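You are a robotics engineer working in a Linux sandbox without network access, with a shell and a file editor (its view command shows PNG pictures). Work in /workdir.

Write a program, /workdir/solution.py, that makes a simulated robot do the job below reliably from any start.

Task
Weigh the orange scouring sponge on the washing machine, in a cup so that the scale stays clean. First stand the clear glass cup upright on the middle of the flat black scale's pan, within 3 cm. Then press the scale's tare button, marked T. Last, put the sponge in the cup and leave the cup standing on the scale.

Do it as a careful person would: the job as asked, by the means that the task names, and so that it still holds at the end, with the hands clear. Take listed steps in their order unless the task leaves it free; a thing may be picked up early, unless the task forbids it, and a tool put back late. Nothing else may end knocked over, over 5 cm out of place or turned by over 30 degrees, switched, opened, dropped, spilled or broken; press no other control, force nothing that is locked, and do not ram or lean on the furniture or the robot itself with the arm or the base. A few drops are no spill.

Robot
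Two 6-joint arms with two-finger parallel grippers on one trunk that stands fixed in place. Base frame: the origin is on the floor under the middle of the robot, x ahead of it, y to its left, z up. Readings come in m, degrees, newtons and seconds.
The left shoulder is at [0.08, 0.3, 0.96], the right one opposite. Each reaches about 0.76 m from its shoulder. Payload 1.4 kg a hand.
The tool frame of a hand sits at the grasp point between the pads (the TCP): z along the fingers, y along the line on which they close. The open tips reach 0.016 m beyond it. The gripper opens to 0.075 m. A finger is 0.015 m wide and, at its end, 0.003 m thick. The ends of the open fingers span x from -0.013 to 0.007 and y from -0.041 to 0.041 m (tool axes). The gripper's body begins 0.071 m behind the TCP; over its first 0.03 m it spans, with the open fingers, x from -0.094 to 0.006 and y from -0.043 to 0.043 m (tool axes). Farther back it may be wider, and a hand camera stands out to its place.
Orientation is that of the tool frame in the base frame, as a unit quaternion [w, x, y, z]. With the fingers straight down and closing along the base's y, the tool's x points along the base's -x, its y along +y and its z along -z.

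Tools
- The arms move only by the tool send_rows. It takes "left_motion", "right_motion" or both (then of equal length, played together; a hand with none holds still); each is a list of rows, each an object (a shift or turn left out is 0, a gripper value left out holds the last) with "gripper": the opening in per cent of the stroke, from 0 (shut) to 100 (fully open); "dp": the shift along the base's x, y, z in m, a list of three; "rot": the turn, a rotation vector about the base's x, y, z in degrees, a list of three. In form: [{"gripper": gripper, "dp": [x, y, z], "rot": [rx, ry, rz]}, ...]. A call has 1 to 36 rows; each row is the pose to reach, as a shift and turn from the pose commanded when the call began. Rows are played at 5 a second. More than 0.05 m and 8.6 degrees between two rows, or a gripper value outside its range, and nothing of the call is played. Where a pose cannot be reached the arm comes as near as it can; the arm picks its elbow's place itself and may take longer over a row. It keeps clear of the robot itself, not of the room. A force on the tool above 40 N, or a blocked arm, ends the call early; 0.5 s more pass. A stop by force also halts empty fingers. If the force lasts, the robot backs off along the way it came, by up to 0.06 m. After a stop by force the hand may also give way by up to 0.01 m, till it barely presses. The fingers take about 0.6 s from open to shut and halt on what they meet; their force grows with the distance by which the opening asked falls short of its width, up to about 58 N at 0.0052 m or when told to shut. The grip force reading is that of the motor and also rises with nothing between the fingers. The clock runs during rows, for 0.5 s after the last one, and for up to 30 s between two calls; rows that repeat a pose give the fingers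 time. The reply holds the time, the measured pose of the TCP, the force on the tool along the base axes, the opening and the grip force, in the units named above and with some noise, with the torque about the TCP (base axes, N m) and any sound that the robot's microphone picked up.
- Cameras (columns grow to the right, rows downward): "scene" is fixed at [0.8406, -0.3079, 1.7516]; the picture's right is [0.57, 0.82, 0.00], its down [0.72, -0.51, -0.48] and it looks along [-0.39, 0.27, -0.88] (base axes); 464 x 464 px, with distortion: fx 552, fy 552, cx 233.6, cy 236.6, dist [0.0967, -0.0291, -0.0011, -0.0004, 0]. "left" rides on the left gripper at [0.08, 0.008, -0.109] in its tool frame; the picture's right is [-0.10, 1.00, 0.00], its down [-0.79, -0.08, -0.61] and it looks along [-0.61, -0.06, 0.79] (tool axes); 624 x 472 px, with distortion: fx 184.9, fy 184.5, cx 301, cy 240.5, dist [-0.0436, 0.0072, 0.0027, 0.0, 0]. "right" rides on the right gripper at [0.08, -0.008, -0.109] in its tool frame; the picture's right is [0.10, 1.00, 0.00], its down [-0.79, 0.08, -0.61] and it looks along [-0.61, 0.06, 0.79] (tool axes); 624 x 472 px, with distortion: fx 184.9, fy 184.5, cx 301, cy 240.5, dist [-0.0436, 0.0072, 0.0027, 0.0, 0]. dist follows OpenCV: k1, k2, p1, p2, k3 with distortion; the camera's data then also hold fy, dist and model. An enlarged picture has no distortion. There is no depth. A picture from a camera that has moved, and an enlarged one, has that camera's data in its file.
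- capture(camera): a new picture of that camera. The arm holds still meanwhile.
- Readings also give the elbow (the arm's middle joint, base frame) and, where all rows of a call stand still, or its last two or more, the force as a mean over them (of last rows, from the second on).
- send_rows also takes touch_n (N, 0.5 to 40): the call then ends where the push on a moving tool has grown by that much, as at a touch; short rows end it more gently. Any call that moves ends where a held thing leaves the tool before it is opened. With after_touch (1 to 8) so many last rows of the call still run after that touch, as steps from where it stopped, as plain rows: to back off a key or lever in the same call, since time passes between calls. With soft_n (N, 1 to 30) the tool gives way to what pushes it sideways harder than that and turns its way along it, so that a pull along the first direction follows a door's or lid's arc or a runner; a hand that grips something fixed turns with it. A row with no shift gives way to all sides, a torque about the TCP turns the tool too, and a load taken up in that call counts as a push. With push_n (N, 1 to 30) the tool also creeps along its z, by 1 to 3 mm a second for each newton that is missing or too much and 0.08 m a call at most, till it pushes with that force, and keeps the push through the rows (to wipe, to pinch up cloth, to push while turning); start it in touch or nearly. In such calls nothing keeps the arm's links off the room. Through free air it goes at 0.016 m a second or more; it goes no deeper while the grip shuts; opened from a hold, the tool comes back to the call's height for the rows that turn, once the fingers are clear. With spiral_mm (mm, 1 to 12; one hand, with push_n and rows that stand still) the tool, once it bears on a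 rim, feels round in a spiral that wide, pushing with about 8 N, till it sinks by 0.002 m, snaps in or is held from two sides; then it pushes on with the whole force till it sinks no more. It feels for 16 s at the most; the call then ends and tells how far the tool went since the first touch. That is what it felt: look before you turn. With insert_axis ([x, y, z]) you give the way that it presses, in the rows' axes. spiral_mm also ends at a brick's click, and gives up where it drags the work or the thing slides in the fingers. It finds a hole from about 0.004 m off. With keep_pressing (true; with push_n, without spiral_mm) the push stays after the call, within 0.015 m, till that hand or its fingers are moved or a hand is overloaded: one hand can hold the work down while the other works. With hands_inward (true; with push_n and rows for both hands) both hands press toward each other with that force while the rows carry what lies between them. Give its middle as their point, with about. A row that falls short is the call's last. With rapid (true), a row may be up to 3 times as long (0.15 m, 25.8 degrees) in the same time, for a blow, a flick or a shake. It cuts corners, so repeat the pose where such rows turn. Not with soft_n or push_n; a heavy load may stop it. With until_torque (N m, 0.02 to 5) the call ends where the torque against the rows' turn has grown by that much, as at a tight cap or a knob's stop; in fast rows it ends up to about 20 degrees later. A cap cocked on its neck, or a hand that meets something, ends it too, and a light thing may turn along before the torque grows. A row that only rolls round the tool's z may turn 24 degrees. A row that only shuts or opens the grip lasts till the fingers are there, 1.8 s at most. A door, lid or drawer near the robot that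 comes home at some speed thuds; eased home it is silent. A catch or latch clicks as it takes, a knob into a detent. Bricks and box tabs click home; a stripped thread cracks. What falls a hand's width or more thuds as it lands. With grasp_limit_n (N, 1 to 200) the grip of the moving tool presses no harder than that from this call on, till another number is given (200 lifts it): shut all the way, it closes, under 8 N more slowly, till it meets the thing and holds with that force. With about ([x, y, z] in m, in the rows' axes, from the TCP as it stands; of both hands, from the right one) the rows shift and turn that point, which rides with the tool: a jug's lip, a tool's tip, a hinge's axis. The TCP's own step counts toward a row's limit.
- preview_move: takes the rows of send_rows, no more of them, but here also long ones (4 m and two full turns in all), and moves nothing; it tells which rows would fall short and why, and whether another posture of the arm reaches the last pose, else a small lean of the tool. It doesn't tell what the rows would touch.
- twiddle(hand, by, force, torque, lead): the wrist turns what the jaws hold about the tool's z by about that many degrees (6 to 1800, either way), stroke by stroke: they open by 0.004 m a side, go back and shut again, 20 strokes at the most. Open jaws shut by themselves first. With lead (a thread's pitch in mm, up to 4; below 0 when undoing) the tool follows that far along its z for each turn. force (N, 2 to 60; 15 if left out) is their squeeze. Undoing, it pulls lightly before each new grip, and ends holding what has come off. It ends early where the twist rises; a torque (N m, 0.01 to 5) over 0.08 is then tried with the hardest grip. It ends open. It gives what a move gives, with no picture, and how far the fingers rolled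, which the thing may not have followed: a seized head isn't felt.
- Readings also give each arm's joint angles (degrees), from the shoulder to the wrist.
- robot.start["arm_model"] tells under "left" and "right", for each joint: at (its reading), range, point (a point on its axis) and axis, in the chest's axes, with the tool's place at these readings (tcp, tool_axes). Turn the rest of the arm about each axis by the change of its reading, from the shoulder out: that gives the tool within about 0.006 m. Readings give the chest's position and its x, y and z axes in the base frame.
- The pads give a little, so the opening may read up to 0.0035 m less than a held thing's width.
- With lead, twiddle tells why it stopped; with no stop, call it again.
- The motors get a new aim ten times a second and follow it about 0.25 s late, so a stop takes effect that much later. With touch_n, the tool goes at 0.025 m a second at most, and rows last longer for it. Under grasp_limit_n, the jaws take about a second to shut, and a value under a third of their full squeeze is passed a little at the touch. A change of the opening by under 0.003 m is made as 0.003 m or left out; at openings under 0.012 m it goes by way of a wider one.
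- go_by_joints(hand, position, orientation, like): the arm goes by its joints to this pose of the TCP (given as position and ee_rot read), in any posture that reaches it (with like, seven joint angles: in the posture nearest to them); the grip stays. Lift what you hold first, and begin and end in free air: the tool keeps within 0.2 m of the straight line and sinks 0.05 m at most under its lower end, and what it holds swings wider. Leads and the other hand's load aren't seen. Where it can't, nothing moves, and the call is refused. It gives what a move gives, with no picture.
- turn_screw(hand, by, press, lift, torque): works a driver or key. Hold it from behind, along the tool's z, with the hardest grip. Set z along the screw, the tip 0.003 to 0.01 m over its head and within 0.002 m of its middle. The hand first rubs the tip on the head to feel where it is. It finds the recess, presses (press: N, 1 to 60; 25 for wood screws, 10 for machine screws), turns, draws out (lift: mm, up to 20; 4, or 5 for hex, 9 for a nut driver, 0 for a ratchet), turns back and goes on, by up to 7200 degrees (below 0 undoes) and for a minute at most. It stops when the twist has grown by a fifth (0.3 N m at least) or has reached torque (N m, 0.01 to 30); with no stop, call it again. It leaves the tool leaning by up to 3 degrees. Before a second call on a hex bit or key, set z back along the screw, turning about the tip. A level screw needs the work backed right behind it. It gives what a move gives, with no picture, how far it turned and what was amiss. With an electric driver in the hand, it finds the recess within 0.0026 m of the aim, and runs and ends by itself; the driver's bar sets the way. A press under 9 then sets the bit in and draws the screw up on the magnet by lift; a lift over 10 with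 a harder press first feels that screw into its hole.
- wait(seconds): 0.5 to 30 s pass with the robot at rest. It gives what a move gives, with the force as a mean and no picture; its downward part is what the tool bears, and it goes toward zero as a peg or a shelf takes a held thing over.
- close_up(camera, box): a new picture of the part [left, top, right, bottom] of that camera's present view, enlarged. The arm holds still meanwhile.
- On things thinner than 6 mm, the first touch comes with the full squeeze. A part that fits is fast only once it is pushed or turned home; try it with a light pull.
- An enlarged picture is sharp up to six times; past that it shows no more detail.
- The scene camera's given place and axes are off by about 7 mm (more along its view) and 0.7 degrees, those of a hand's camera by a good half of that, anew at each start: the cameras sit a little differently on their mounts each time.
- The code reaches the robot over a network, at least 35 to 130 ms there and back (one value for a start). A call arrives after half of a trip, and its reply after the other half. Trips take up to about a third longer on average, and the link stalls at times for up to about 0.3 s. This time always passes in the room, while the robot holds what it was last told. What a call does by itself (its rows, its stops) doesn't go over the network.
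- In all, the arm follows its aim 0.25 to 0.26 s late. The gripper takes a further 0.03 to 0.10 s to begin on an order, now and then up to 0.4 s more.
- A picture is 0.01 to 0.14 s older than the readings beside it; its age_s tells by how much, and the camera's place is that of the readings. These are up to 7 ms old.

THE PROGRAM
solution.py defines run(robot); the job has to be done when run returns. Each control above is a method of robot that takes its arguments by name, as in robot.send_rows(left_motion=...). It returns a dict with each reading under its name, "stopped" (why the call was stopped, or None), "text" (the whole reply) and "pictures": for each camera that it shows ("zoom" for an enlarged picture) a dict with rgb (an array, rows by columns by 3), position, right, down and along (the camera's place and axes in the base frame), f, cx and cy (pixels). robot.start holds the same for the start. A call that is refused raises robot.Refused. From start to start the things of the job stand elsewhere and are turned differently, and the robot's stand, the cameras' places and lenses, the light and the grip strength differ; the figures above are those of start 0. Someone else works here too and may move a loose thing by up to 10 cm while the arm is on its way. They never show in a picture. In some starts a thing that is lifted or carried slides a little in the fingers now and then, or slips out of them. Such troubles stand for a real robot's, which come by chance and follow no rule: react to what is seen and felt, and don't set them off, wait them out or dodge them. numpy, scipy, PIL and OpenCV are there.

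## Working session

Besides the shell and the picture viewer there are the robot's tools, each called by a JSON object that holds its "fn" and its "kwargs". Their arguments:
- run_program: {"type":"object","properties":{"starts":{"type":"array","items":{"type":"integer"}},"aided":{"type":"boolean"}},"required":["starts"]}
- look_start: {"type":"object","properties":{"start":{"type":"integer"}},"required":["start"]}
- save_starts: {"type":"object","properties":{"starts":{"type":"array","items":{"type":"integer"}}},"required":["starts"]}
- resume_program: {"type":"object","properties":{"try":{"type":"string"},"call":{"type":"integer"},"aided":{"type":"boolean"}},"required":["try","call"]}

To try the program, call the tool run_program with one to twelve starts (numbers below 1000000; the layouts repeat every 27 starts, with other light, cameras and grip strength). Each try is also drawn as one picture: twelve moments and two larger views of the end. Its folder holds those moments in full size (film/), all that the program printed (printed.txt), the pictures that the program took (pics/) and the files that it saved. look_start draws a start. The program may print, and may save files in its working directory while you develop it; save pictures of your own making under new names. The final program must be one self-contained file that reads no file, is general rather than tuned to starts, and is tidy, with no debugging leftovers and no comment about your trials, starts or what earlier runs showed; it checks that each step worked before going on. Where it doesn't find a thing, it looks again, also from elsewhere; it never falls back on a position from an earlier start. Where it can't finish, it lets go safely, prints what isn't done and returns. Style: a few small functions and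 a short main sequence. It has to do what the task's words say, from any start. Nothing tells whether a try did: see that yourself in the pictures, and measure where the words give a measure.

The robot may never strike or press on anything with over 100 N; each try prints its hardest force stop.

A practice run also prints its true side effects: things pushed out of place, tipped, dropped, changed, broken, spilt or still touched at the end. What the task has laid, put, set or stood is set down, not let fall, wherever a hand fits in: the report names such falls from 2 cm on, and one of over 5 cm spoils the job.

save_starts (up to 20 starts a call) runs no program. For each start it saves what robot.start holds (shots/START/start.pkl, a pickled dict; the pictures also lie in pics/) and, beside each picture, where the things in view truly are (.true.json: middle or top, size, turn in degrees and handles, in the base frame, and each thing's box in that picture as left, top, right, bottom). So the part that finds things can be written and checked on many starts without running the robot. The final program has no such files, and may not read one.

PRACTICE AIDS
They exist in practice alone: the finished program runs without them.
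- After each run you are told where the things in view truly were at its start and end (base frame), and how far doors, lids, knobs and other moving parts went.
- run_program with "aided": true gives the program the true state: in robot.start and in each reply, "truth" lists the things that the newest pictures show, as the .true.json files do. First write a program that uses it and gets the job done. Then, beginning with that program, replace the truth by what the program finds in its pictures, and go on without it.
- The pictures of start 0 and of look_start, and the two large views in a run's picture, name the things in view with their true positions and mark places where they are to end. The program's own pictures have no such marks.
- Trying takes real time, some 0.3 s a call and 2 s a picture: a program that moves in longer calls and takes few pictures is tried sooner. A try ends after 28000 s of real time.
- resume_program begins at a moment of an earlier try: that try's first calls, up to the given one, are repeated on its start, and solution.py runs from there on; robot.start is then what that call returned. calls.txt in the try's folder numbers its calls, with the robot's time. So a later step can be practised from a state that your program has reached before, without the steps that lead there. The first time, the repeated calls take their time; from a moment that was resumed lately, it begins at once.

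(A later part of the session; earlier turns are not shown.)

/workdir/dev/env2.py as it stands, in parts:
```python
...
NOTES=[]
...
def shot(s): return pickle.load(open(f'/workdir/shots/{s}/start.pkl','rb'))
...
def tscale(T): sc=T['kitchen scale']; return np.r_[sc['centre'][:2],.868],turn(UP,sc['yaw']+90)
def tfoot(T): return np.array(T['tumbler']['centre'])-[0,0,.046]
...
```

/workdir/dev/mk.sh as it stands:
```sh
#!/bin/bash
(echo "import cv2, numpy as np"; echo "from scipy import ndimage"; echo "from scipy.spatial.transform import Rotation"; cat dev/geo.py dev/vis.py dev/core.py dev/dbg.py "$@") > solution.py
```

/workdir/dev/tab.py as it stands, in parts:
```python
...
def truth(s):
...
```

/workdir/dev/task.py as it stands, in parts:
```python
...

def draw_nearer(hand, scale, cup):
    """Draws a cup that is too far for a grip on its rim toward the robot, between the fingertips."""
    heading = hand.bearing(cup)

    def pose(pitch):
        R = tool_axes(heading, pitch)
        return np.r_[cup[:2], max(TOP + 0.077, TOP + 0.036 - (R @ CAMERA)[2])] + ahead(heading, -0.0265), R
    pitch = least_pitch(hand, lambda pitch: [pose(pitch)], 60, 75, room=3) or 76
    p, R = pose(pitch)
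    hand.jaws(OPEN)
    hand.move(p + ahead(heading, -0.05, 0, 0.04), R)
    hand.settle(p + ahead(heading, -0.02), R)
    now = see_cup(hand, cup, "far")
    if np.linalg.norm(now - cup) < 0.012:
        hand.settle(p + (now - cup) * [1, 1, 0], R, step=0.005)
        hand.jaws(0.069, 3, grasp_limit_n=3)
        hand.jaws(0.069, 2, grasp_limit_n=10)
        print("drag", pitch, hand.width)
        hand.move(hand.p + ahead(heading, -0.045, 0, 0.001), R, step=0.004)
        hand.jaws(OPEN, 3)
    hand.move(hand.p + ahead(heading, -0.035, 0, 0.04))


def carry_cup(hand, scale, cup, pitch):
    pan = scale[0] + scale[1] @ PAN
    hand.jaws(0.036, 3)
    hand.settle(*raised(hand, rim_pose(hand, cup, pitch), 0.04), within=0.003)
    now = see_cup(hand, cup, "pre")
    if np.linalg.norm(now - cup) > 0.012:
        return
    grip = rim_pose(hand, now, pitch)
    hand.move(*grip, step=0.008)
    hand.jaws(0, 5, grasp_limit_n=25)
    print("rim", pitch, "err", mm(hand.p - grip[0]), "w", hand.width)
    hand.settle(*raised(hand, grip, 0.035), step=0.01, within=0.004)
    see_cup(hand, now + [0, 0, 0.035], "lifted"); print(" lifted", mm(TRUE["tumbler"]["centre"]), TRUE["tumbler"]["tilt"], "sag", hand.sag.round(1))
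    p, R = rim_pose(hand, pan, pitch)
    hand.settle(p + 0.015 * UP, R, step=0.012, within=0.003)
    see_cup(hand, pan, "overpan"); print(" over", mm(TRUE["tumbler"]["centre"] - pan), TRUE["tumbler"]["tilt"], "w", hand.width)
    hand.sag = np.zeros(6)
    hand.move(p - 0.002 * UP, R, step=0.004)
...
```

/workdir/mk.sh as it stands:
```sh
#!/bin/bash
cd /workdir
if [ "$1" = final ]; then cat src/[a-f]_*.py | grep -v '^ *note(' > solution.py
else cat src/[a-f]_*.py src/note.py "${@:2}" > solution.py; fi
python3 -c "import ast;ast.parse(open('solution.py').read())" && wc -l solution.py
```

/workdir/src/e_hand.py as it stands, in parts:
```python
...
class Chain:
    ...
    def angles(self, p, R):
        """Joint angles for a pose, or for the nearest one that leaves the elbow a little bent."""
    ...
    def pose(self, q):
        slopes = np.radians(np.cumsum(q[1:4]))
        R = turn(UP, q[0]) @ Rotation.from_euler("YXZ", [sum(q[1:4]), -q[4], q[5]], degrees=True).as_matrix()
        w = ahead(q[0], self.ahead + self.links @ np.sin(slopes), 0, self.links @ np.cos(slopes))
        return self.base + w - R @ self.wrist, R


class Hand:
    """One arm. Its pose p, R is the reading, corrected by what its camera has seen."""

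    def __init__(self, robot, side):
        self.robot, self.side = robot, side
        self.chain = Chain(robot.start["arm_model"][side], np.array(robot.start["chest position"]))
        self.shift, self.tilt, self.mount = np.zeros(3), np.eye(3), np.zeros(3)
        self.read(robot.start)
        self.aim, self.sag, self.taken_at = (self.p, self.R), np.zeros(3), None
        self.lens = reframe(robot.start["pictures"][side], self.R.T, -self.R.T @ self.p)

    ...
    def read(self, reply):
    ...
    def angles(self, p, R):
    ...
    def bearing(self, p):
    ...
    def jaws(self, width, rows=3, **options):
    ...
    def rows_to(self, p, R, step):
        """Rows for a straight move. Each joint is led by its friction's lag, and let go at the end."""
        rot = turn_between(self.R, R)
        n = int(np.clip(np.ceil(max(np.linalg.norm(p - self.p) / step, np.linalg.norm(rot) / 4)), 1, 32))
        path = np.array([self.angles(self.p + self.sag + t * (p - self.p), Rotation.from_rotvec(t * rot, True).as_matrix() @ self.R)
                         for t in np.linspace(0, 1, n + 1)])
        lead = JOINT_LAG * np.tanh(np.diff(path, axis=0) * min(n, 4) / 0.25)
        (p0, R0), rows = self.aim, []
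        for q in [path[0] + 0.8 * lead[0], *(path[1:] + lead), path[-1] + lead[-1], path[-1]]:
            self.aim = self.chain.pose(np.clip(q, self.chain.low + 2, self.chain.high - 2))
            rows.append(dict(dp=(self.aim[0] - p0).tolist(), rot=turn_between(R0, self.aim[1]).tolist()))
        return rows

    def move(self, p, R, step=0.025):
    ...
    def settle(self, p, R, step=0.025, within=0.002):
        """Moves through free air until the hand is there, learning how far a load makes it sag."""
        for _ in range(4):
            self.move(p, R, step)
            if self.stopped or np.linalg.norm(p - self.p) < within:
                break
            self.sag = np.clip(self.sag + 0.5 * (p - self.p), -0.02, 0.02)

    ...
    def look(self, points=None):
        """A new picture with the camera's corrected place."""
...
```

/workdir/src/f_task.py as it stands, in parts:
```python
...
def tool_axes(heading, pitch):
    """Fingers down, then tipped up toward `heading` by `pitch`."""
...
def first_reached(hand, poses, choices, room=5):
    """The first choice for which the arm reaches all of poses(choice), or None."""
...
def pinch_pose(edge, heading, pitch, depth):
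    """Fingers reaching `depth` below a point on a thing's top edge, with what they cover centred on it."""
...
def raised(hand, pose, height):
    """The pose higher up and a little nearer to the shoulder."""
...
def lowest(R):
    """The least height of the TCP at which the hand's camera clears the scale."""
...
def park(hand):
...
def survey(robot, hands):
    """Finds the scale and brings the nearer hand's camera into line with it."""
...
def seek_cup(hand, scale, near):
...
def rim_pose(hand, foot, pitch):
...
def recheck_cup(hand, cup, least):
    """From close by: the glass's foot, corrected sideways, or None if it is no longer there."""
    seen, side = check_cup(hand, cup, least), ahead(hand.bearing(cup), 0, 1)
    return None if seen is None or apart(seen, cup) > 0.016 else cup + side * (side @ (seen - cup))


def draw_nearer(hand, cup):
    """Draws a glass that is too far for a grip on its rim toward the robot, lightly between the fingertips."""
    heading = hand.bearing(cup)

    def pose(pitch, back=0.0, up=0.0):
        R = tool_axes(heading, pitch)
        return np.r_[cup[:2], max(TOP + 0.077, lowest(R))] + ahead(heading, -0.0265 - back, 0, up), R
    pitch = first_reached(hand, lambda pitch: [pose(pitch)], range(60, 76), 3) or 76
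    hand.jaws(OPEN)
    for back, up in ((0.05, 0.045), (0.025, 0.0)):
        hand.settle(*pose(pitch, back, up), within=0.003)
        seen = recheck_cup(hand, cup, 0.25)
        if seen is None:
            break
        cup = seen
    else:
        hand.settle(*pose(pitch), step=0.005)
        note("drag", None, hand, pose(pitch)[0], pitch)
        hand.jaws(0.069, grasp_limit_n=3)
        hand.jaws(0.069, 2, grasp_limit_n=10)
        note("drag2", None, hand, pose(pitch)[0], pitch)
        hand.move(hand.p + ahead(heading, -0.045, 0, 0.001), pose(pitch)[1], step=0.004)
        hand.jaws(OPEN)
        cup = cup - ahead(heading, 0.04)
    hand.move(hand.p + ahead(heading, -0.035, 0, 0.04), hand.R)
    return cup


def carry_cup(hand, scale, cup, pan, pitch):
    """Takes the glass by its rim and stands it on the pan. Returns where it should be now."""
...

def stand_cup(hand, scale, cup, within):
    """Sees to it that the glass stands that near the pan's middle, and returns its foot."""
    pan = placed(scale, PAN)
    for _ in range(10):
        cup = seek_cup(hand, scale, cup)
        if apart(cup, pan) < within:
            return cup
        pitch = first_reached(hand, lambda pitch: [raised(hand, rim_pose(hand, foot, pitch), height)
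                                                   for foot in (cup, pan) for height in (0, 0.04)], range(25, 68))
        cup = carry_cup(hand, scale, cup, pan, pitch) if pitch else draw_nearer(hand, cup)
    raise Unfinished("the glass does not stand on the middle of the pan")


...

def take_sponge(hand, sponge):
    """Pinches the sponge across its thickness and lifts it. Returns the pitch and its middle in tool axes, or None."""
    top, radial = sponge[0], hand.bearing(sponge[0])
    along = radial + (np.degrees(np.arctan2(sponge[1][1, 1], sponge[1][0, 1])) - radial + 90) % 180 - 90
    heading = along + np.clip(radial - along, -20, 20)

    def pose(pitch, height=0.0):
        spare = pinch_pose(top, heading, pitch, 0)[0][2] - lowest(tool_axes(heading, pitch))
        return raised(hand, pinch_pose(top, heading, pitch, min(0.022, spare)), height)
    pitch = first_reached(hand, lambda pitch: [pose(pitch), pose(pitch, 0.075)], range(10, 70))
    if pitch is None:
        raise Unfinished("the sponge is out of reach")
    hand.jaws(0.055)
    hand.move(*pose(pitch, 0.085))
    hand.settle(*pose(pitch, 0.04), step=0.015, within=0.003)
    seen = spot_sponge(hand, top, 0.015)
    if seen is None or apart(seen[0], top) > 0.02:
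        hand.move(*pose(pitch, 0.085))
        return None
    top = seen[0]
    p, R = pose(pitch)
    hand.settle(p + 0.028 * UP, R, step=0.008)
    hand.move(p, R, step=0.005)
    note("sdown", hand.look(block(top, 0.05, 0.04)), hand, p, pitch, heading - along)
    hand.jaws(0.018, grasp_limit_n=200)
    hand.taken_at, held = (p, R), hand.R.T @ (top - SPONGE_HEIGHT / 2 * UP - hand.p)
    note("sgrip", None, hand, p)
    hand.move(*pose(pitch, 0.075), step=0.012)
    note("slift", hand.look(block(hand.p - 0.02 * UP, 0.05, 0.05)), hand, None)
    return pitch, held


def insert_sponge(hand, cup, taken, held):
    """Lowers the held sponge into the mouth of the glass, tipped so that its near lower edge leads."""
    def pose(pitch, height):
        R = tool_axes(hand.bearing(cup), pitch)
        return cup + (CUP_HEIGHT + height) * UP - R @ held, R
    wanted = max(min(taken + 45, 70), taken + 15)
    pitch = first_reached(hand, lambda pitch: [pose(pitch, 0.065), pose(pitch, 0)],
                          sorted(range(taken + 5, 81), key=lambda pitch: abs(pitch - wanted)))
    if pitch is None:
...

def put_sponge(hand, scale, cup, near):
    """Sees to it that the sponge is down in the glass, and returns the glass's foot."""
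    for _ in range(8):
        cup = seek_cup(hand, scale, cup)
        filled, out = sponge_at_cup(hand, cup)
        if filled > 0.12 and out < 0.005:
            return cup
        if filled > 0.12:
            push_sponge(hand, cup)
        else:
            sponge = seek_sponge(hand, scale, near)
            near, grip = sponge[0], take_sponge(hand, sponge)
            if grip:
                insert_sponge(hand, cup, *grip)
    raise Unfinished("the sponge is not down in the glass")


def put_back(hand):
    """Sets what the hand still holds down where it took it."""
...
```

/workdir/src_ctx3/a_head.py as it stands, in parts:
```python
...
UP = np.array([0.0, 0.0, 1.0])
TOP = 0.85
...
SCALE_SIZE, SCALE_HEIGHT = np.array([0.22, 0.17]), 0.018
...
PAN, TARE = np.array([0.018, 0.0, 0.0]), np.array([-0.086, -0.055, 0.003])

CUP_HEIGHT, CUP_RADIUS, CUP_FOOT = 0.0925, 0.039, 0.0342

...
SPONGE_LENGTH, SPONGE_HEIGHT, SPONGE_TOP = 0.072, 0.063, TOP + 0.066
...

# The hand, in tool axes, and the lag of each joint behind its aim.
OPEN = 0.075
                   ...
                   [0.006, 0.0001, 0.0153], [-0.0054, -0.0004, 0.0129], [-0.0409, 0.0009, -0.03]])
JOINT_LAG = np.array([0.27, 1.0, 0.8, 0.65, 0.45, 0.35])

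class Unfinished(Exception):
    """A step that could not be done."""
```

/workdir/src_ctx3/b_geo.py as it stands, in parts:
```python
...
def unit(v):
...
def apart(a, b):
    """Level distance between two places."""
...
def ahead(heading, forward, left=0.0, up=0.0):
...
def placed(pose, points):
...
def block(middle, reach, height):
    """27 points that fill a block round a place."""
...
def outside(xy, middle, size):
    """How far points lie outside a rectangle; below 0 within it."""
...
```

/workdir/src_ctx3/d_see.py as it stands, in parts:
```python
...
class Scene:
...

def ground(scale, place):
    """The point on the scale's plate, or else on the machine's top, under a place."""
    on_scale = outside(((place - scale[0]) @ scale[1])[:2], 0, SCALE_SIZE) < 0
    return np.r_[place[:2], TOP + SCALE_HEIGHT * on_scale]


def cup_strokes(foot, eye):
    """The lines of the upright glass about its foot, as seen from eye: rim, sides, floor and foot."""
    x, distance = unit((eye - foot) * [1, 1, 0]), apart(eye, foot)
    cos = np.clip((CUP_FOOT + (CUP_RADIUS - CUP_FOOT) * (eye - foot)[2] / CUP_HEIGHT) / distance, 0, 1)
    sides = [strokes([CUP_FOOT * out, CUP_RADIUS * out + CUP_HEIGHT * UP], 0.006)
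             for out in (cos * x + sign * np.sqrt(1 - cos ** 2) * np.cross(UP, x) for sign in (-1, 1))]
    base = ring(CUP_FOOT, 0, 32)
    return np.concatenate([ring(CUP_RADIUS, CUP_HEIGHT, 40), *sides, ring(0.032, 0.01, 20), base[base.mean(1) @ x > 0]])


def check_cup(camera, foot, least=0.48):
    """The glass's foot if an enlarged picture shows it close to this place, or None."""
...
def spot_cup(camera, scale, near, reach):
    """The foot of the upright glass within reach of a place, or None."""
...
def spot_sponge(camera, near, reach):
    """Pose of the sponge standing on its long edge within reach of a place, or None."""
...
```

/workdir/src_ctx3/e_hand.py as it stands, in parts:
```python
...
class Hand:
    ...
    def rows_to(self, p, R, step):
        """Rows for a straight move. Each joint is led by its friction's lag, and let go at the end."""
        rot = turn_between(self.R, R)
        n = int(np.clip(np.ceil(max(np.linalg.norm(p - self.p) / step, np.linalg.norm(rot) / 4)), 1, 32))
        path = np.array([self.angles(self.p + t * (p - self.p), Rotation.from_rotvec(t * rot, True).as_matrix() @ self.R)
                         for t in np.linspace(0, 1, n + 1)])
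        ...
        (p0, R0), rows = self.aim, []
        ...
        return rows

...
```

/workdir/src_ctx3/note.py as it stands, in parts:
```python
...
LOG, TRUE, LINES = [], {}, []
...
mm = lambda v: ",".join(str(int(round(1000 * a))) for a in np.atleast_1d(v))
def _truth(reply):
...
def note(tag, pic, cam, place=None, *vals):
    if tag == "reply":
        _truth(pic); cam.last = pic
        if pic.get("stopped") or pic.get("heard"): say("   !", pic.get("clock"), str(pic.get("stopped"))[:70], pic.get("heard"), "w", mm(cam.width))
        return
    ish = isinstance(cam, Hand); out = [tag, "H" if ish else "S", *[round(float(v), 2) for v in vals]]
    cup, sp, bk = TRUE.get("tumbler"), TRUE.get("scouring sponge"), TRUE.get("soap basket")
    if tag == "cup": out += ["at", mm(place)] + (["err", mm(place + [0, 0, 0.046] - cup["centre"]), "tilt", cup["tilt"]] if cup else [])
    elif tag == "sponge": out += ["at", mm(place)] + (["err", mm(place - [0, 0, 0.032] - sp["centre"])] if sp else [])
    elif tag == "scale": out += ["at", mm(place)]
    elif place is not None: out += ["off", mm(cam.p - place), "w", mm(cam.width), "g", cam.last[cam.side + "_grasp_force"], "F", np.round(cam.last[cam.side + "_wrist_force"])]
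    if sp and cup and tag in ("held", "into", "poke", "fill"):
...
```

```bash
cd /workdir && python3 - <<'EOF'
p='src/note.py'; s=open(p).read()
s=s.replace('''        _truth(pic); cam.last = pic
''','''        _truth(pic); cam.last = pic
        if hasattr(cam, "aim"):
            qa, qm = cam.chain.angles(*cam.aim), cam.chain.angles(cam.read_p, cam.read_R); cup = TRUE.get("tumbler")
            open("trace.txt", "a").write(f"{len(LINES)} t{pic.get('clock')} p {mm(cam.p)} p-aim {mm(cam.read_p - cam.aim[0])} sag {mm(cam.sag)} dq {np.round(qm - qa, 1)} q {np.round(qm)} J {pic[cam.side + '_joint angles']} w {mm(cam.width)}\\n")
''')
open(p,'w').write(s)
EOF
cat > dev/reach.py <<'EOF'
exec(open('/workdir/dev/env2.py').read())
class Rb: pass
for s in range(27):
    r=Rb(); r.start=shot(s); T=truth(s); sc=tscale(T)
    hands=[Hand(r,k) for k in ('left','right')]; hand=min(hands,key=lambda h:apart(h.chain.base,sc[0]))
    top=np.r_[T['scouring sponge']['centre'][:2],SPONGE_TOP]; yaw=T['kitchen scale']['yaw']+12; radial=hand.bearing(top)
    along=radial+(yaw-radial+90)%180-90; out=[]
    for dev in (0,20,25,30,35,40,45):
        heading=along+np.clip(radial-along,-dev,dev)
        def pose(pitch,height=0.):
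            spare=pinch_pose(top,heading,pitch,0)[0][2]-lowest(tool_axes(heading,pitch))
            return raised(hand,pinch_pose(top,heading,pitch,min(.022,spare)),height)
        out.append(first_reached(hand,lambda p:[pose(p),pose(p,.075)],range(10,80)))
    pan=placed(sc,PAN)
    print(s,hand.side,'r',round(apart(top,hand.chain.base),3),'off',round(radial-along),out,'pan r',round(apart(pan,hand.chain.base),3),'cup r',round(apart(tfoot(T),hand.chain.base),3),[first_reached(hand,lambda p:[raised(hand,rim_pose(hand,f,p),h) for h in (0,.04)],range(25,80),room) for f in (tfoot(T),pan) for room in (5,10)])
print(hand.chain.links,hand.chain.wrist,hand.chain.ahead,hand.chain.base,hand.chain.low,hand.chain.high)
EOF
python3 dev/reach.py
```

```text
0 right r 0.442 off -51 [11, 10, 10, 10, 10, 10, 10] pan r 0.561 cup r 0.751 [None, None, 33, 35]
1 left r 0.683 off 54 [79, 65, 63, 60, 59, 57, 57] pan r 0.631 cup r 0.664 [53, 55, 47, 50]
2 left r 0.491 off 63 [27, 19, 18, 17, 17, 16, 16] pan r 0.468 cup r 0.519 [25, 25, 25, 25]
3 left r 0.491 off 63 [27, 19, 18, 17, 17, 16, 16] pan r 0.468 cup r 0.569 [32, 34, 25, 25]
4 left r 0.491 off 63 [27, 19, 18, 17, 17, 16, 16] pan r 0.468 cup r 0.473 [25, 25, 25, 25]
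5 right r 0.442 off -51 [11, 10, 10, 10, 10, 10, 10] pan r 0.561 cup r 0.712 [66, 70, 33, 35]
6 left r 0.506 off 58 [27, 21, 20, 19, 19, 18, 18] pan r 0.469 cup r 0.428 [25, 25, 25, 25]
7 left r 0.491 off 63 [27, 19, 18, 17, 17, 16, 16] pan r 0.469 cup r 0.507 [25, 25, 25, 25]
8 left r 0.491 off 63 [27, 19, 18, 17, 17, 16, 16] pan r 0.468 cup r 0.505 [25, 25, 25, 25]
9 right r 0.442 off -51 [11, 10, 10, 10, 10, 10, 10] pan r 0.561 cup r 0.71 [66, 69, 33, 35]
10 left r 0.576 off 43 [40, 34, 33, 33, 33, 32, 32] pan r 0.501 cup r 0.525 [25, 25, 25, 25]
11 left r 0.491 off 63 [27, 19, 18, 17, 17, 16, 16] pan r 0.468 cup r 0.511 [25, 25, 25, 25]
12 left r 0.491 off 63 [27, 19, 18, 17, 17, 16, 16] pan r 0.469 cup r 0.566 [32, 34, 25, 25]
13 left r 0.506 off 58 [27, 20, 20, 19, 19, 18, 18] pan r 0.469 cup r 0.464 [25, 25, 25, 25]
14 left r 0.683 off 54 [79, 65, 63, 60, 59, 57, 57] pan r 0.632 cup r 0.57 [33, 35, 47, 50]
15 left r 0.539 off 64 [44, 30, 29, 28, 27, 26, 26] pan r 0.518 cup r 0.516 [25, 25, 25, 26]
16 left r 0.491 off 63 [27, 19, 18, 17, 17, 16, 16] pan r 0.468 cup r 0.559 [30, 32, 25, 25]
17 right r 0.442 off -51 [11, 10, 10, 10, 10, 10, 10] pan r 0.561 cup r 0.769 [None, None, 33, 35]
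18 right r 0.442 off -51 [11, 10, 10, 10, 10, 10, 10] pan r 0.561 cup r 0.775 [None, None, 33, 35]
19 left r 0.617 off 56 [65, 48, 46, 44, 43, 42, 42] pan r 0.574 cup r 0.633 [46, 48, 35, 38]
20 right r 0.442 off -51 [11, 10, 10, 10, 10, 10, 10] pan r 0.561 cup r 0.703 [63, 66, 33, 35]
21 right r 0.482 off -47 [18, 15, 15, 14, 14, 14, 14] pan r 0.605 cup r 0.77 [None, None, 42, 44]
22 right r 0.442 off -51 [11, 10, 10, 10, 10, 10, 10] pan r 0.561 cup r 0.708 [65, 68, 33, 35]
23 left r 0.506 off 58 [27, 21, 20, 19, 19, 18, 18] pan r 0.469 cup r 0.48 [25, 25, 25, 25]
24 right r 0.442 off -51 [11, 10, 10, 10, 10, 10, 10] pan r 0.561 cup r 0.689 [59, 62, 33, 35]
25 right r 0.442 off -51 [11, 10, 10, 10, 10, 10, 10] pan r 0.561 cup r 0.723 [71, None, 33, 35]
26 right r 0.442 off -51 [11, 10, 10, 10, 10, 10, 10] pan r 0.561 cup r 0.766 [None, None, 33, 35]
[np.float64(0.2639937309861733), np.float64(0.25222501858459645), np.float64(0.07395187272071357)] [-0.044  0.    -0.166] 0.020000000000000004 [ 0.06 -0.3   0.96] [-147.999  -87.995    0.     -74.243  -88.824 -118.002] [173.001 118.005 161.229 101.757  87.176 117.998]
```

```bash
cd /workdir && python3 dev/ov.py 3 500 019_start18:6,7,8,10,11,15,16 019_start16:21,22
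```

```text
(no output)
```

View /workdir/dev/m.png

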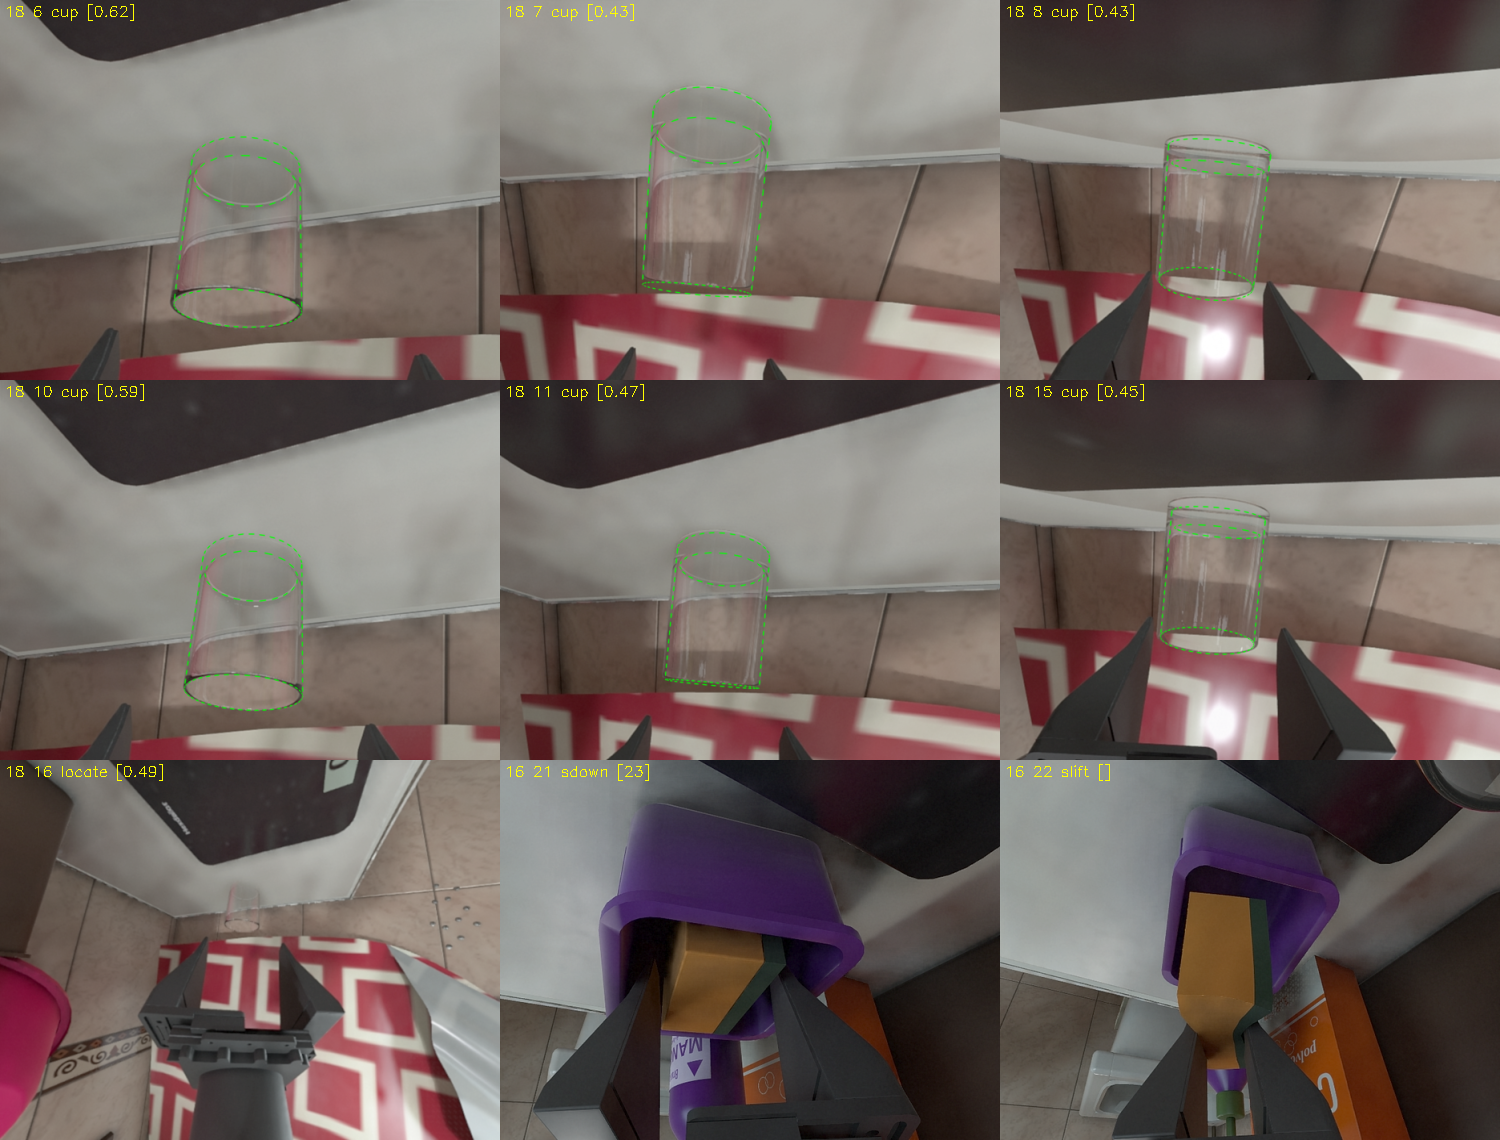

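```bash
cd /workdir && cat > dev/e11.py <<'EOF'

def run(robot):
    hands = [Hand(robot, side) for side in ("left", "right")]
    for hand in hands: park(hand)
    hand, scale = survey(robot, hands)
    pan = placed(scale, PAN)
    cup = seek_cup(hand, scale, spot_cup(Scene(robot), scale, scale[0], 0.33))
    pitch = first_reached(hand, lambda pitch: [raised(hand, rim_pose(hand, foot, pitch), height) for foot in (cup, pan) for height in (0, 0.04)], range(25, 68))
    carry_cup(hand, scale, cup, pan, pitch)
    print(open("trace.txt").read()[-2600:])
EOF
bash mk.sh dbg dev/e11.py
```

```text
877 solution.py
```

{"fn": "run_program", "kwargs": {"starts": [20], "aided": true}}

```text
start 20: the program ran to its end; ended at 41 s after 28 calls; force stops 0; side effects: none; picture: runs/020_start20/film.png
truly, at the start (base frame, m): tumbler middle [0.687, 0.018, 0.896], turned 176.0 degrees; kitchen scale pan top [0.6, -0.147, 0.868], turned -135.0 degrees; kitchen scale tare button middle [0.487, -0.112, 0.869], slid to -0.0 (shut 0.0, open 0.002); scouring sponge middle [0.5, -0.255, 0.884]; tumbler top [0.687, 0.018, 0.862], turned 176.0 degrees; hand soap bottle middle [0.461, -0.359, 0.922], turned -135.0 degrees; soap basket middle [0.5, -0.257, 0.88], turned -123.0 degrees; hand soap pump middle [0.448, -0.372, 1.025], slid to -0.0 (shut 0.0, open 0.013); washing powder box middle [0.527, -0.416, 0.956], turned -135.0 degrees; kitchen scale middle [0.587, -0.134, 0.859], turned -135.0 degrees; washing machine programme dial middle [0.463, -0.031, 0.768], turned to 0.0 degrees (shut 0.0, open 300.0); rag box middle [0.693, -0.46, 0.951], turned -135.0 degrees; detergent drawer middle [0.644, 0.068, 0.767], slid to -0.0 (shut 0.0, open 0.13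)
truly, at the end (base frame, m): tumbler middle [0.681, 0.007, 0.896], turned 166.0 degrees; kitchen scale pan top [0.6, -0.147, 0.868], turned -135.0 degrees; kitchen scale tare button middle [0.487, -0.112, 0.869], slid to -0.0 (shut 0.0, open 0.002); scouring sponge middle [0.5, -0.255, 0.884]; tumbler top [0.681, 0.007, 0.862], turned 166.0 degrees; kitchen scale middle [0.587, -0.134, 0.859], turned -135.0 degrees; detergent drawer middle [0.644, 0.068, 0.767], slid to -0.0 (shut 0.0, open 0.13); washing machine programme dial middle [0.463, -0.031, 0.768], turned to 0.0 degrees (shut 0.0, open 300.0); soap basket middle [0.5, -0.257, 0.88], turned -123.0 degrees; hand soap bottle middle [0.461, -0.359, 0.922], turned -135.0 degrees; hand soap pump middle [0.448, -0.372, 1.025], slid to -0.0 (shut 0.0, open 0.013); washing powder box middle [0.527, -0.416, 0.956], turned -135.0 degrees; rag box middle [0.693, -0.46, 0.951], turned -135.0 degrees
truly, parts that move: kitchen scale tare button slides from 0 (shut) to 2 (open) mm: -0 at the start, -0 to -0 on the way, -0 at the end; hand soap pump slides from 0 (shut) to 13 (open) mm: -0 at the start, -0 to -0 on the way, -0 at the end; washing machine programme dial turns from 0 (shut) to 300 (open) degrees: 0 at the start, 0 to 0 on the way, 0 at the end; detergent drawer slides from 0 (shut) to 130 (open) mm: -0 at the start, -0 to -0 on the way, -0 at the end
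4 sag 0,0,0 dq [-0.   0.   0.8 -0.6  0.  -0. ] q [17. 35. 34. 91.  0. -0.] J [16.5, 34.7, 0.0, 48.0, 77.6, 90.0, -0.1] w 75
5 t13.1 p 593,-40,1027 p-aim 3,0,-3 sag 0,0,0 dq [-0.1  1.6 -2.6  1.2  0.  -0.1] q [26. 48. 20. 69.  3.  0.] J [25.9, 48.4, 0.0, 33.4, 54.9, 86.7, 0.3] w 75
7 t16.1 p 593,-40,1029 p-aim 3,1,-1 sag 0,0,0 dq [-0.   1.6 -2.7  1.2 -0.  -0.2] q [26. 48. 20. 69.  3.  0.] J [26.0, 48.4, 0.0, 33.1, 55.0, 86.8, 0.2] w 34
7 t18.4 p 710,-23,980 p-aim 0,3,-1 sag 0,0,0 dq [ 0.3  0.4 -0.6  0.2 -0.2  0.2] q [22. 64. 14. 39.  6. -0.] J [22.4, 64.2, 0.0, 27.7, 25.7, 84.0, -0.1] w 34
7 t19.8 p 710,-26,975 p-aim -1,1,-7 sag 0,-1,1 dq [ 0.2  0.4  0.2 -0.  -0.4  0.2] q [22. 64. 15. 39.  6. -0.] J [22.1, 64.1, 0.0, 28.5, 25.6, 84.0, -0.2] w 34
7 t21.1 p 710,-27,977 p-aim -1,1,-8 sag 0,-1,4 dq [ 0.1  0.9 -0.8  0.7  0.1 -0. ] q [22. 65. 12. 42.  7. -0.] J [22.0, 65.3, 0.0, 25.4, 27.7, 83.5, -0.4] w 34
7 t22.7 p 711,-26,982 p-aim 0,1,-5 sag 1,-1,6 dq [ 0.1  0.3  0.1 -0.1 -0.   0. ] q [22. 66. 11. 42.  6. -0.] J [22.1, 65.9, 0.0, 23.5, 28.6, 83.7, -0.3] w 34
8 t25.3 p 722,-27,937 p-aim -1,0,-10 sag 1,-1,6 dq [ 0.   1.  -0.4  0.3  0.1  0.1] q [22. 68. 15. 35.  6. -0.] J [21.6, 68.8, 0.0, 27.7, 22.1, 83.6, -0.3] w 34
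8 t28.6 p 722,-27,947 p-aim 0,1,0 sag 1,-1,6 dq [ 0.   0.2 -0.3  0.1  0.2  0.1] q [22. 68. 15. 35.  7. -0.] J [21.6, 67.8, 0.0, 28.2, 21.6, 83.4, -0.2] w 5
9 t30.4 p 710,-33,950 p-aim -5,-3,-26 sag 1,-1,6 dq [ 0.1  2.  -0.8  2.7 -0.5 -0.2] q [22. 67. 12. 42.  6. -0.] J [21.6, 67.1, 0.0, 25.9, 28.3, 83.9, -0.5] w 6
9 t32.0 p 707,-33,963 p-aim -7,-4,-22 sag 3,1,16 dq [ 0.1  1.  -0.   3.  -0.4 -0.4] q [22. 69.  6. 47.  6. -1.] J [21.7, 69.4, 0.0, 18.1, 34.1, 84.0, -0.7] w 6
9 t33.5 p 707,-34,955 p-aim -7,-5,-32 sag 7,3,19 dq [-0.1  1.8  0.   3.4 -0.  -0.4] q [22. 69.  6. 48.  6. -1.] J [21.6, 70.9, 0.0, 16.1, 35.6, 83.9, -0.7] w 6
9 t35.4 p 705,-34,955 p-aim -9,-5,-31 sag 11,5,20 dq [-0.  -0.   3.4  1.6 -0.3 -0.5] q [22. 68.  9. 46.  6. -1.] J [21.7, 67.4, 0.0, 23.5, 31.7, 84.1, -0.7] w 6
10 t37.3 p 707,-34,945 p-aim 2,0,6 sag 0,0,0 dq [-0.1 -1.   1.3 -1.4 -0.   0. ] q [22. 64. 19. 38.  6. -1.] J [21.7, 64.1, 0.0, 32.9, 24.5, 84.2, -0.8] w 5
11 t38.7 p 706,-34,946 p-aim 1,0,7 sag 0,0,0 dq [-0.  -0.9  1.  -1.  -0.1 -0. ] q [22. 64. 19. 39.  6. -1.] J [21.7, 64.1, 0.0, 32.6, 24.9, 84.1, -0.8] w 30
11 t41.0 p 696,-39,986 p-aim 0,0,-5 sag 0,0,0 dq [-0.1  0.   0.9 -0.5  0.1 -0. ] q [22. 62. 13. 47.  6. -1.] J [21.6, 62.3, 0.0, 26.6, 33.1, 84.1, -0.8] w 30
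```

```bash
cd /workdir && python3 - <<'EOF'
p='src/a_head.py'; s=open(p).read()
s=s.replace("CUP_HEIGHT, CUP_RADIUS, CUP_FOOT = 0.0925, 0.039, 0.0342","CUP_HEIGHT, CUP_RADIUS, CUP_FOOT, CUP_MASS = 0.0925, 0.039, 0.0342, 0.25")
s=s.replace("# The hand, in tool axes, and the lag of each joint behind its aim.","# The hand, in tool axes; the lag of each joint behind its aim; the give of the three lifting joints per kg m.")
s=s.replace("JOINT_LAG = np.array([0.27, 1.0, 0.8, 0.65, 0.45, 0.35])","JOINT_LAG, JOINT_GIVE = np.array([0.27, 1.0, 0.8, 0.65, 0.45, 0.35]), np.array([7.0, 7.0, 56.0])")
open(p,'w').write(s)

p='src/e_hand.py'; s=open(p).read()
s=s.replace('''        return self.base + w - R @ self.wrist, R

''','''        return self.base + w - R @ self.wrist, R

    def sag(self, q):
        """How far the joints give under a kilogram in the hand."""
        joints = self.ahead + np.cumsum([0, *(self.links[:2] * np.sin(np.radians(np.cumsum(q[1:3]))))])
        return np.r_[0, JOINT_GIVE * (apart(self.pose(q)[0], self.base) - joints), 0, 0]

''',1)
s=s.replace("self.aim, self.sag, self.taken_at = (self.p, self.R), np.zeros(3), None","self.aim, self.load, self.taken_at = (self.p, self.R), 0.0, None")
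s=s.replace("self.p + self.sag + t * (p - self.p)","self.p + t * (p - self.p)")
s=s.replace("np.clip(q, self.chain.low + 2","np.clip(q - self.load * self.chain.sag(q), self.chain.low + 2")
s=s.replace('''"""Moves through free air until the hand is there, learning how far a load makes it sag."""''','''"""Moves through free air until the hand is there, learning from its sag what load it bears."""''')
s=s.replace("self.sag = np.clip(self.sag + 0.5 * (p - self.p), -0.02, 0.02)","self.load = np.clip(self.load + 6 * (p - self.p)[2], -0.05, 0.5)")
open(p,'w').write(s)

p='src/note.py'; s=open(p).read()
s=s.replace("sag {mm(cam.sag)}","load {mm(cam.load)}")
s=s.replace('"F", np.round(cam.last[cam.side + "_wrist_force"])]','"F", np.round(cam.last[cam.side + "_wrist_force"]), "L", mm(cam.load)]')
open(p,'w').write(s)

p='src/f_task.py'; s=open(p).read()
s=s.replace("apart(seen, cup) > 0.016 else","apart(seen, cup) > 0.032 else")
old=s[s.index("def draw_nearer("):s.index("def stand_cup(")]
new='''def draw_nearer(hand, scale, cup):
    """Draws a glass that is too far for a grip on its rim toward the robot, lightly between the fingertips."""
    heading = hand.bearing(cup)

    def pose(pitch, back=0.0, up=0.0):
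        R = tool_axes(heading, pitch)
        return np.r_[cup[:2], max(TOP + 0.077, lowest(R))] + ahead(heading, -0.0265 - back, 0, up), R
    pitch = first_reached(hand, lambda pitch: [pose(pitch)], range(60, 76), 3) or 76
    hand.jaws(OPEN)
    for back, up in ((0.05, 0.045), (0.025, 0.0)):
        hand.settle(*pose(pitch, back, up), within=0.003)
        seen = recheck_cup(hand, cup, 0.28)
        if seen is None:
            break
        cup = seen
    else:
        pulls = [ahead(heading + side, -0.045) for side in sorted(range(-75, 76, 5), key=abs)]
        pull = max(pulls, key=lambda pull: min(off_scale(scale, cup + pull), CUP_FOOT + 0.02))
        hand.settle(*pose(pitch), step=0.005)
        note("drag", None, hand, pose(pitch)[0], pitch, *pull)
        hand.jaws(0.069, grasp_limit_n=3)
        hand.jaws(0.069, 2, grasp_limit_n=10)
        note("drag2", None, hand, pose(pitch)[0], pitch)
        hand.move(hand.p + pull + 0.001 * UP, pose(pitch)[1], step=0.004)
        hand.jaws(OPEN)
        cup = cup + pull
    hand.move(hand.p + ahead(heading, -0.035, 0, 0.04), hand.R)
    return cup


def carry_cup(hand, scale, cup, pan, pitch):
    """Takes the glass by its rim and stands it on the pan. Returns where it should be now."""
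    hand.jaws(0.034)
    hand.settle(*raised(hand, rim_pose(hand, cup, pitch), 0.04), within=0.003)
    seen = recheck_cup(hand, cup, 0.35)
    if seen is None:
        return cup
    grip = rim_pose(hand, seen, pitch)
    hand.move(*grip, step=0.008)
    hand.jaws(0, 5, grasp_limit_n=25)
    note("rim", None, hand, grip[0], pitch)
    hand.taken_at, hand.load, p, R = grip, CUP_MASS, *rim_pose(hand, pan, pitch)
    lift = raised(hand, grip, pan[2] + 0.015 - cup[2])
    if hand.width > 0.002:
        hand.settle(*lift, step=0.012, within=0.005)
        note("lift", None, hand, lift[0])
    if hand.width > 0.002 and hand.p[2] > lift[0][2] - 0.007:
        hand.settle(p + 0.015 * UP, R, step=0.012, within=0.004)
        note("carry", None, hand, p + 0.015 * UP)
        foot = check_cup(hand, pan + hand.p - p, 0.3)
        p = p if foot is None else hand.p + pan - foot
    else:
        p, R = np.r_[hand.p[:2], grip[0][2]], hand.R
    if hand.width > 0.002:
        hand.move(p - 0.001 * UP, R, step=0.004)
        note("down", None, hand, p)
        hand.load = 0.0
        hand.move(hand.p - 0.001 * UP, R)
        note("down", None, hand, p)
    release(hand, 0.03)
    return ground(scale, hand.p + ahead(hand.bearing(hand.p), 0.01, CUP_RADIUS))


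def release(hand, width):
    hand.jaws(width)
    hand.load, hand.taken_at = 0.0, None
    hand.move(*raised(hand, (hand.p, hand.R), 0.045), step=0.012)


'''
s=s.replace(old,new)
s=s.replace("else draw_nearer(hand, cup)","else draw_nearer(hand, scale, cup)").replace("    for _ in range(10):\n        cup = seek_cup","    for _ in range(14):\n        cup = seek_cup")
old=s[s.index("def take_sponge("):s.index("def put_sponge(")]
new='''def take_sponge(hand, sponge):
    """Pinches the sponge across its thickness and lifts it. Returns the pitch and its near lower edge in tool axes, or None."""
    top, radial = sponge[0], hand.bearing(sponge[0])
    along = radial + (np.degrees(np.arctan2(sponge[1][1, 1], sponge[1][0, 1])) - radial + 90) % 180 - 90

    def pose(pitch, back=0.0, up=0.0):
        """At the edge of its reach the hand stands more askew, and the fingers turn the sponge as they slide in."""
        skew = np.interp(pitch, [45, 58], [20, 30])
        heading = along + np.clip(radial - along, -skew, skew)
        depth = min(0.022, pinch_pose(top, heading, pitch, 0)[0][2] - lowest(tool_axes(heading, pitch)))
        slide = depth * np.tan(np.radians(pitch)) / 2
        p, R = pinch_pose(top + ahead(heading, slide) - ahead(along, slide), heading, pitch, depth)
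        return raised(hand, (p + back * (depth + 0.006) * R[:, 2] / R[2, 2], R), up)
    pitch = first_reached(hand, lambda pitch: [pose(pitch), pose(pitch, up=0.075)], range(10, 70))
    if pitch is None:
        raise Unfinished("the sponge is out of reach")
    hand.jaws(np.interp(pitch, [30, 58], [0.055, 0.06]))
    hand.move(*pose(pitch, 1, 0.075))
    hand.settle(*pose(pitch, 1, np.interp(pitch, [30, 58], [0.012, 0.07])), step=0.015, within=0.003)
    seen = spot_sponge(hand, top, 0.015)
    if seen is None or apart(seen[0], top) > 0.02:
        hand.move(*pose(pitch, 1, 0.075))
        return None
    top = seen[0]
    hand.settle(*pose(pitch, 1), step=0.01)
    note("sentry", hand.look(block(top, 0.05, 0.04)), hand, pose(pitch, 1)[0], pitch)
    hand.move(*pose(pitch), step=0.005)
    note("sdown", hand.look(block(top, 0.05, 0.04)), hand, pose(pitch)[0], pitch, radial - along)
    note("side", Scene(hand.robot).look(block(top + [0, 0.06, 0.02], 0.07, 0.04)), None)
    hand.jaws(0.018, grasp_limit_n=200)
    lengthwise = unit(np.cross(hand.R[:, 1], UP))
    hand.taken_at, edge = pose(pitch), hand.R.T @ (top - SPONGE_LENGTH / 2 * lengthwise - SPONGE_HEIGHT * UP - hand.p)
    note("sgrip", None, hand, pose(pitch)[0])
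    hand.move(*pose(pitch, up=0.075), step=0.012)
    note("slift", hand.look(block(hand.p - 0.02 * UP, 0.05, 0.05)), hand, None)
    if hand.grip > 3:
        return pitch, edge * [1, 0, 1]
    put_back(hand)


def insert_sponge(hand, cup, taken, edge):
    """Lowers the held sponge, tipped so that its near lower edge leads, till it rests in the mouth of the glass."""
    def pose(pitch, height):
        heading, tip = hand.bearing(cup), np.radians(2 * (pitch - taken))
        R = tool_axes(heading, pitch)
        return cup + ahead(heading, -0.035 * np.cos(tip), 0, CUP_HEIGHT - 0.035 * np.sin(tip) + height) - R @ edge, R
    wanted = max(min(taken + 45, 70), taken + 20)
    pitch = first_reached(hand, lambda pitch: [pose(pitch, 0.05), pose(pitch, 0)],
                          sorted(range(taken + 10, 83), key=lambda pitch: abs(pitch - wanted)))
    if pitch is None:
        raise Unfinished("the glass is out of reach with the sponge")
    p, R = pose(pitch, 0.05)
    hand.move(np.r_[(0.75 * hand.p + 0.25 * p)[:2], max(p[2], hand.p[2]) + 0.02], hand.R, step=0.015)
    hand.settle(p, R, step=0.015, within=0.003)
    seen = check_cup(hand, cup, 0.3)
    note("held", None, hand, p, taken, pitch)
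    if seen is not None:
        cup = seen
    hand.settle(*pose(pitch, 0.036), step=0.005)
    note("held", hand.look(block(cup + CUP_HEIGHT * UP, 0.06, 0.06)), hand, pose(pitch, 0.036)[0])
    hand.move(*pose(pitch, -0.008), step=0.004)
    note("into", hand.look(block(cup + CUP_HEIGHT * UP, 0.06, 0.06)), hand, pose(pitch, -0.008)[0])
    release(hand, 0.055)


def push_sponge(hand, cup):
    """With the fingertips, rolls a sponge that sticks in the mouth of the glass onto its end and pushes it down."""
    heading = hand.bearing(cup)

    def pose(pitch, forward, up):
        return pinch_pose(cup + ahead(heading, forward, 0, CUP_HEIGHT + up), heading, pitch, 0)
    pitch = first_reached(hand, lambda pitch: [pose(pitch, 0.017, 0.07)], range(15, 65)) or 65
    hand.move(*pose(pitch, 0.017, 0.07))
    hand.jaws(0.016)
    for place in ((0.017, 0.05), (-0.005, 0.02), (-0.012, -0.016)):
        hand.move(*pose(pitch, *place), step=0.005)
        note("poke", hand.look(block(cup + CUP_HEIGHT * UP, 0.06, 0.06)), hand, pose(pitch, *place)[0], pitch)
    hand.move(*pose(pitch, -0.012, 0.04), step=0.012)


'''
s=s.replace(old,new)
open(p,'w').write(s)

p='src/d_see.py'; s=open(p).read()
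old=s[s.index("def ground("):s.index("def cup_strokes(")]
new='''def off_scale(scale, place):
    """How far a place lies beside the scale; below 0 over it."""
    return outside(((place - scale[0]) @ scale[1])[:2], 0, SCALE_SIZE)


def ground(scale, place):
    """The point on the scale's plate, or else on the machine's top, under a place."""
    return np.r_[place[:2], TOP + SCALE_HEIGHT * (off_scale(scale, place) < 0)]


'''
s=s.replace(old,new)
open(p,'w').write(s)
EOF
bash mk.sh dbg
```

```text
889 solution.py
```

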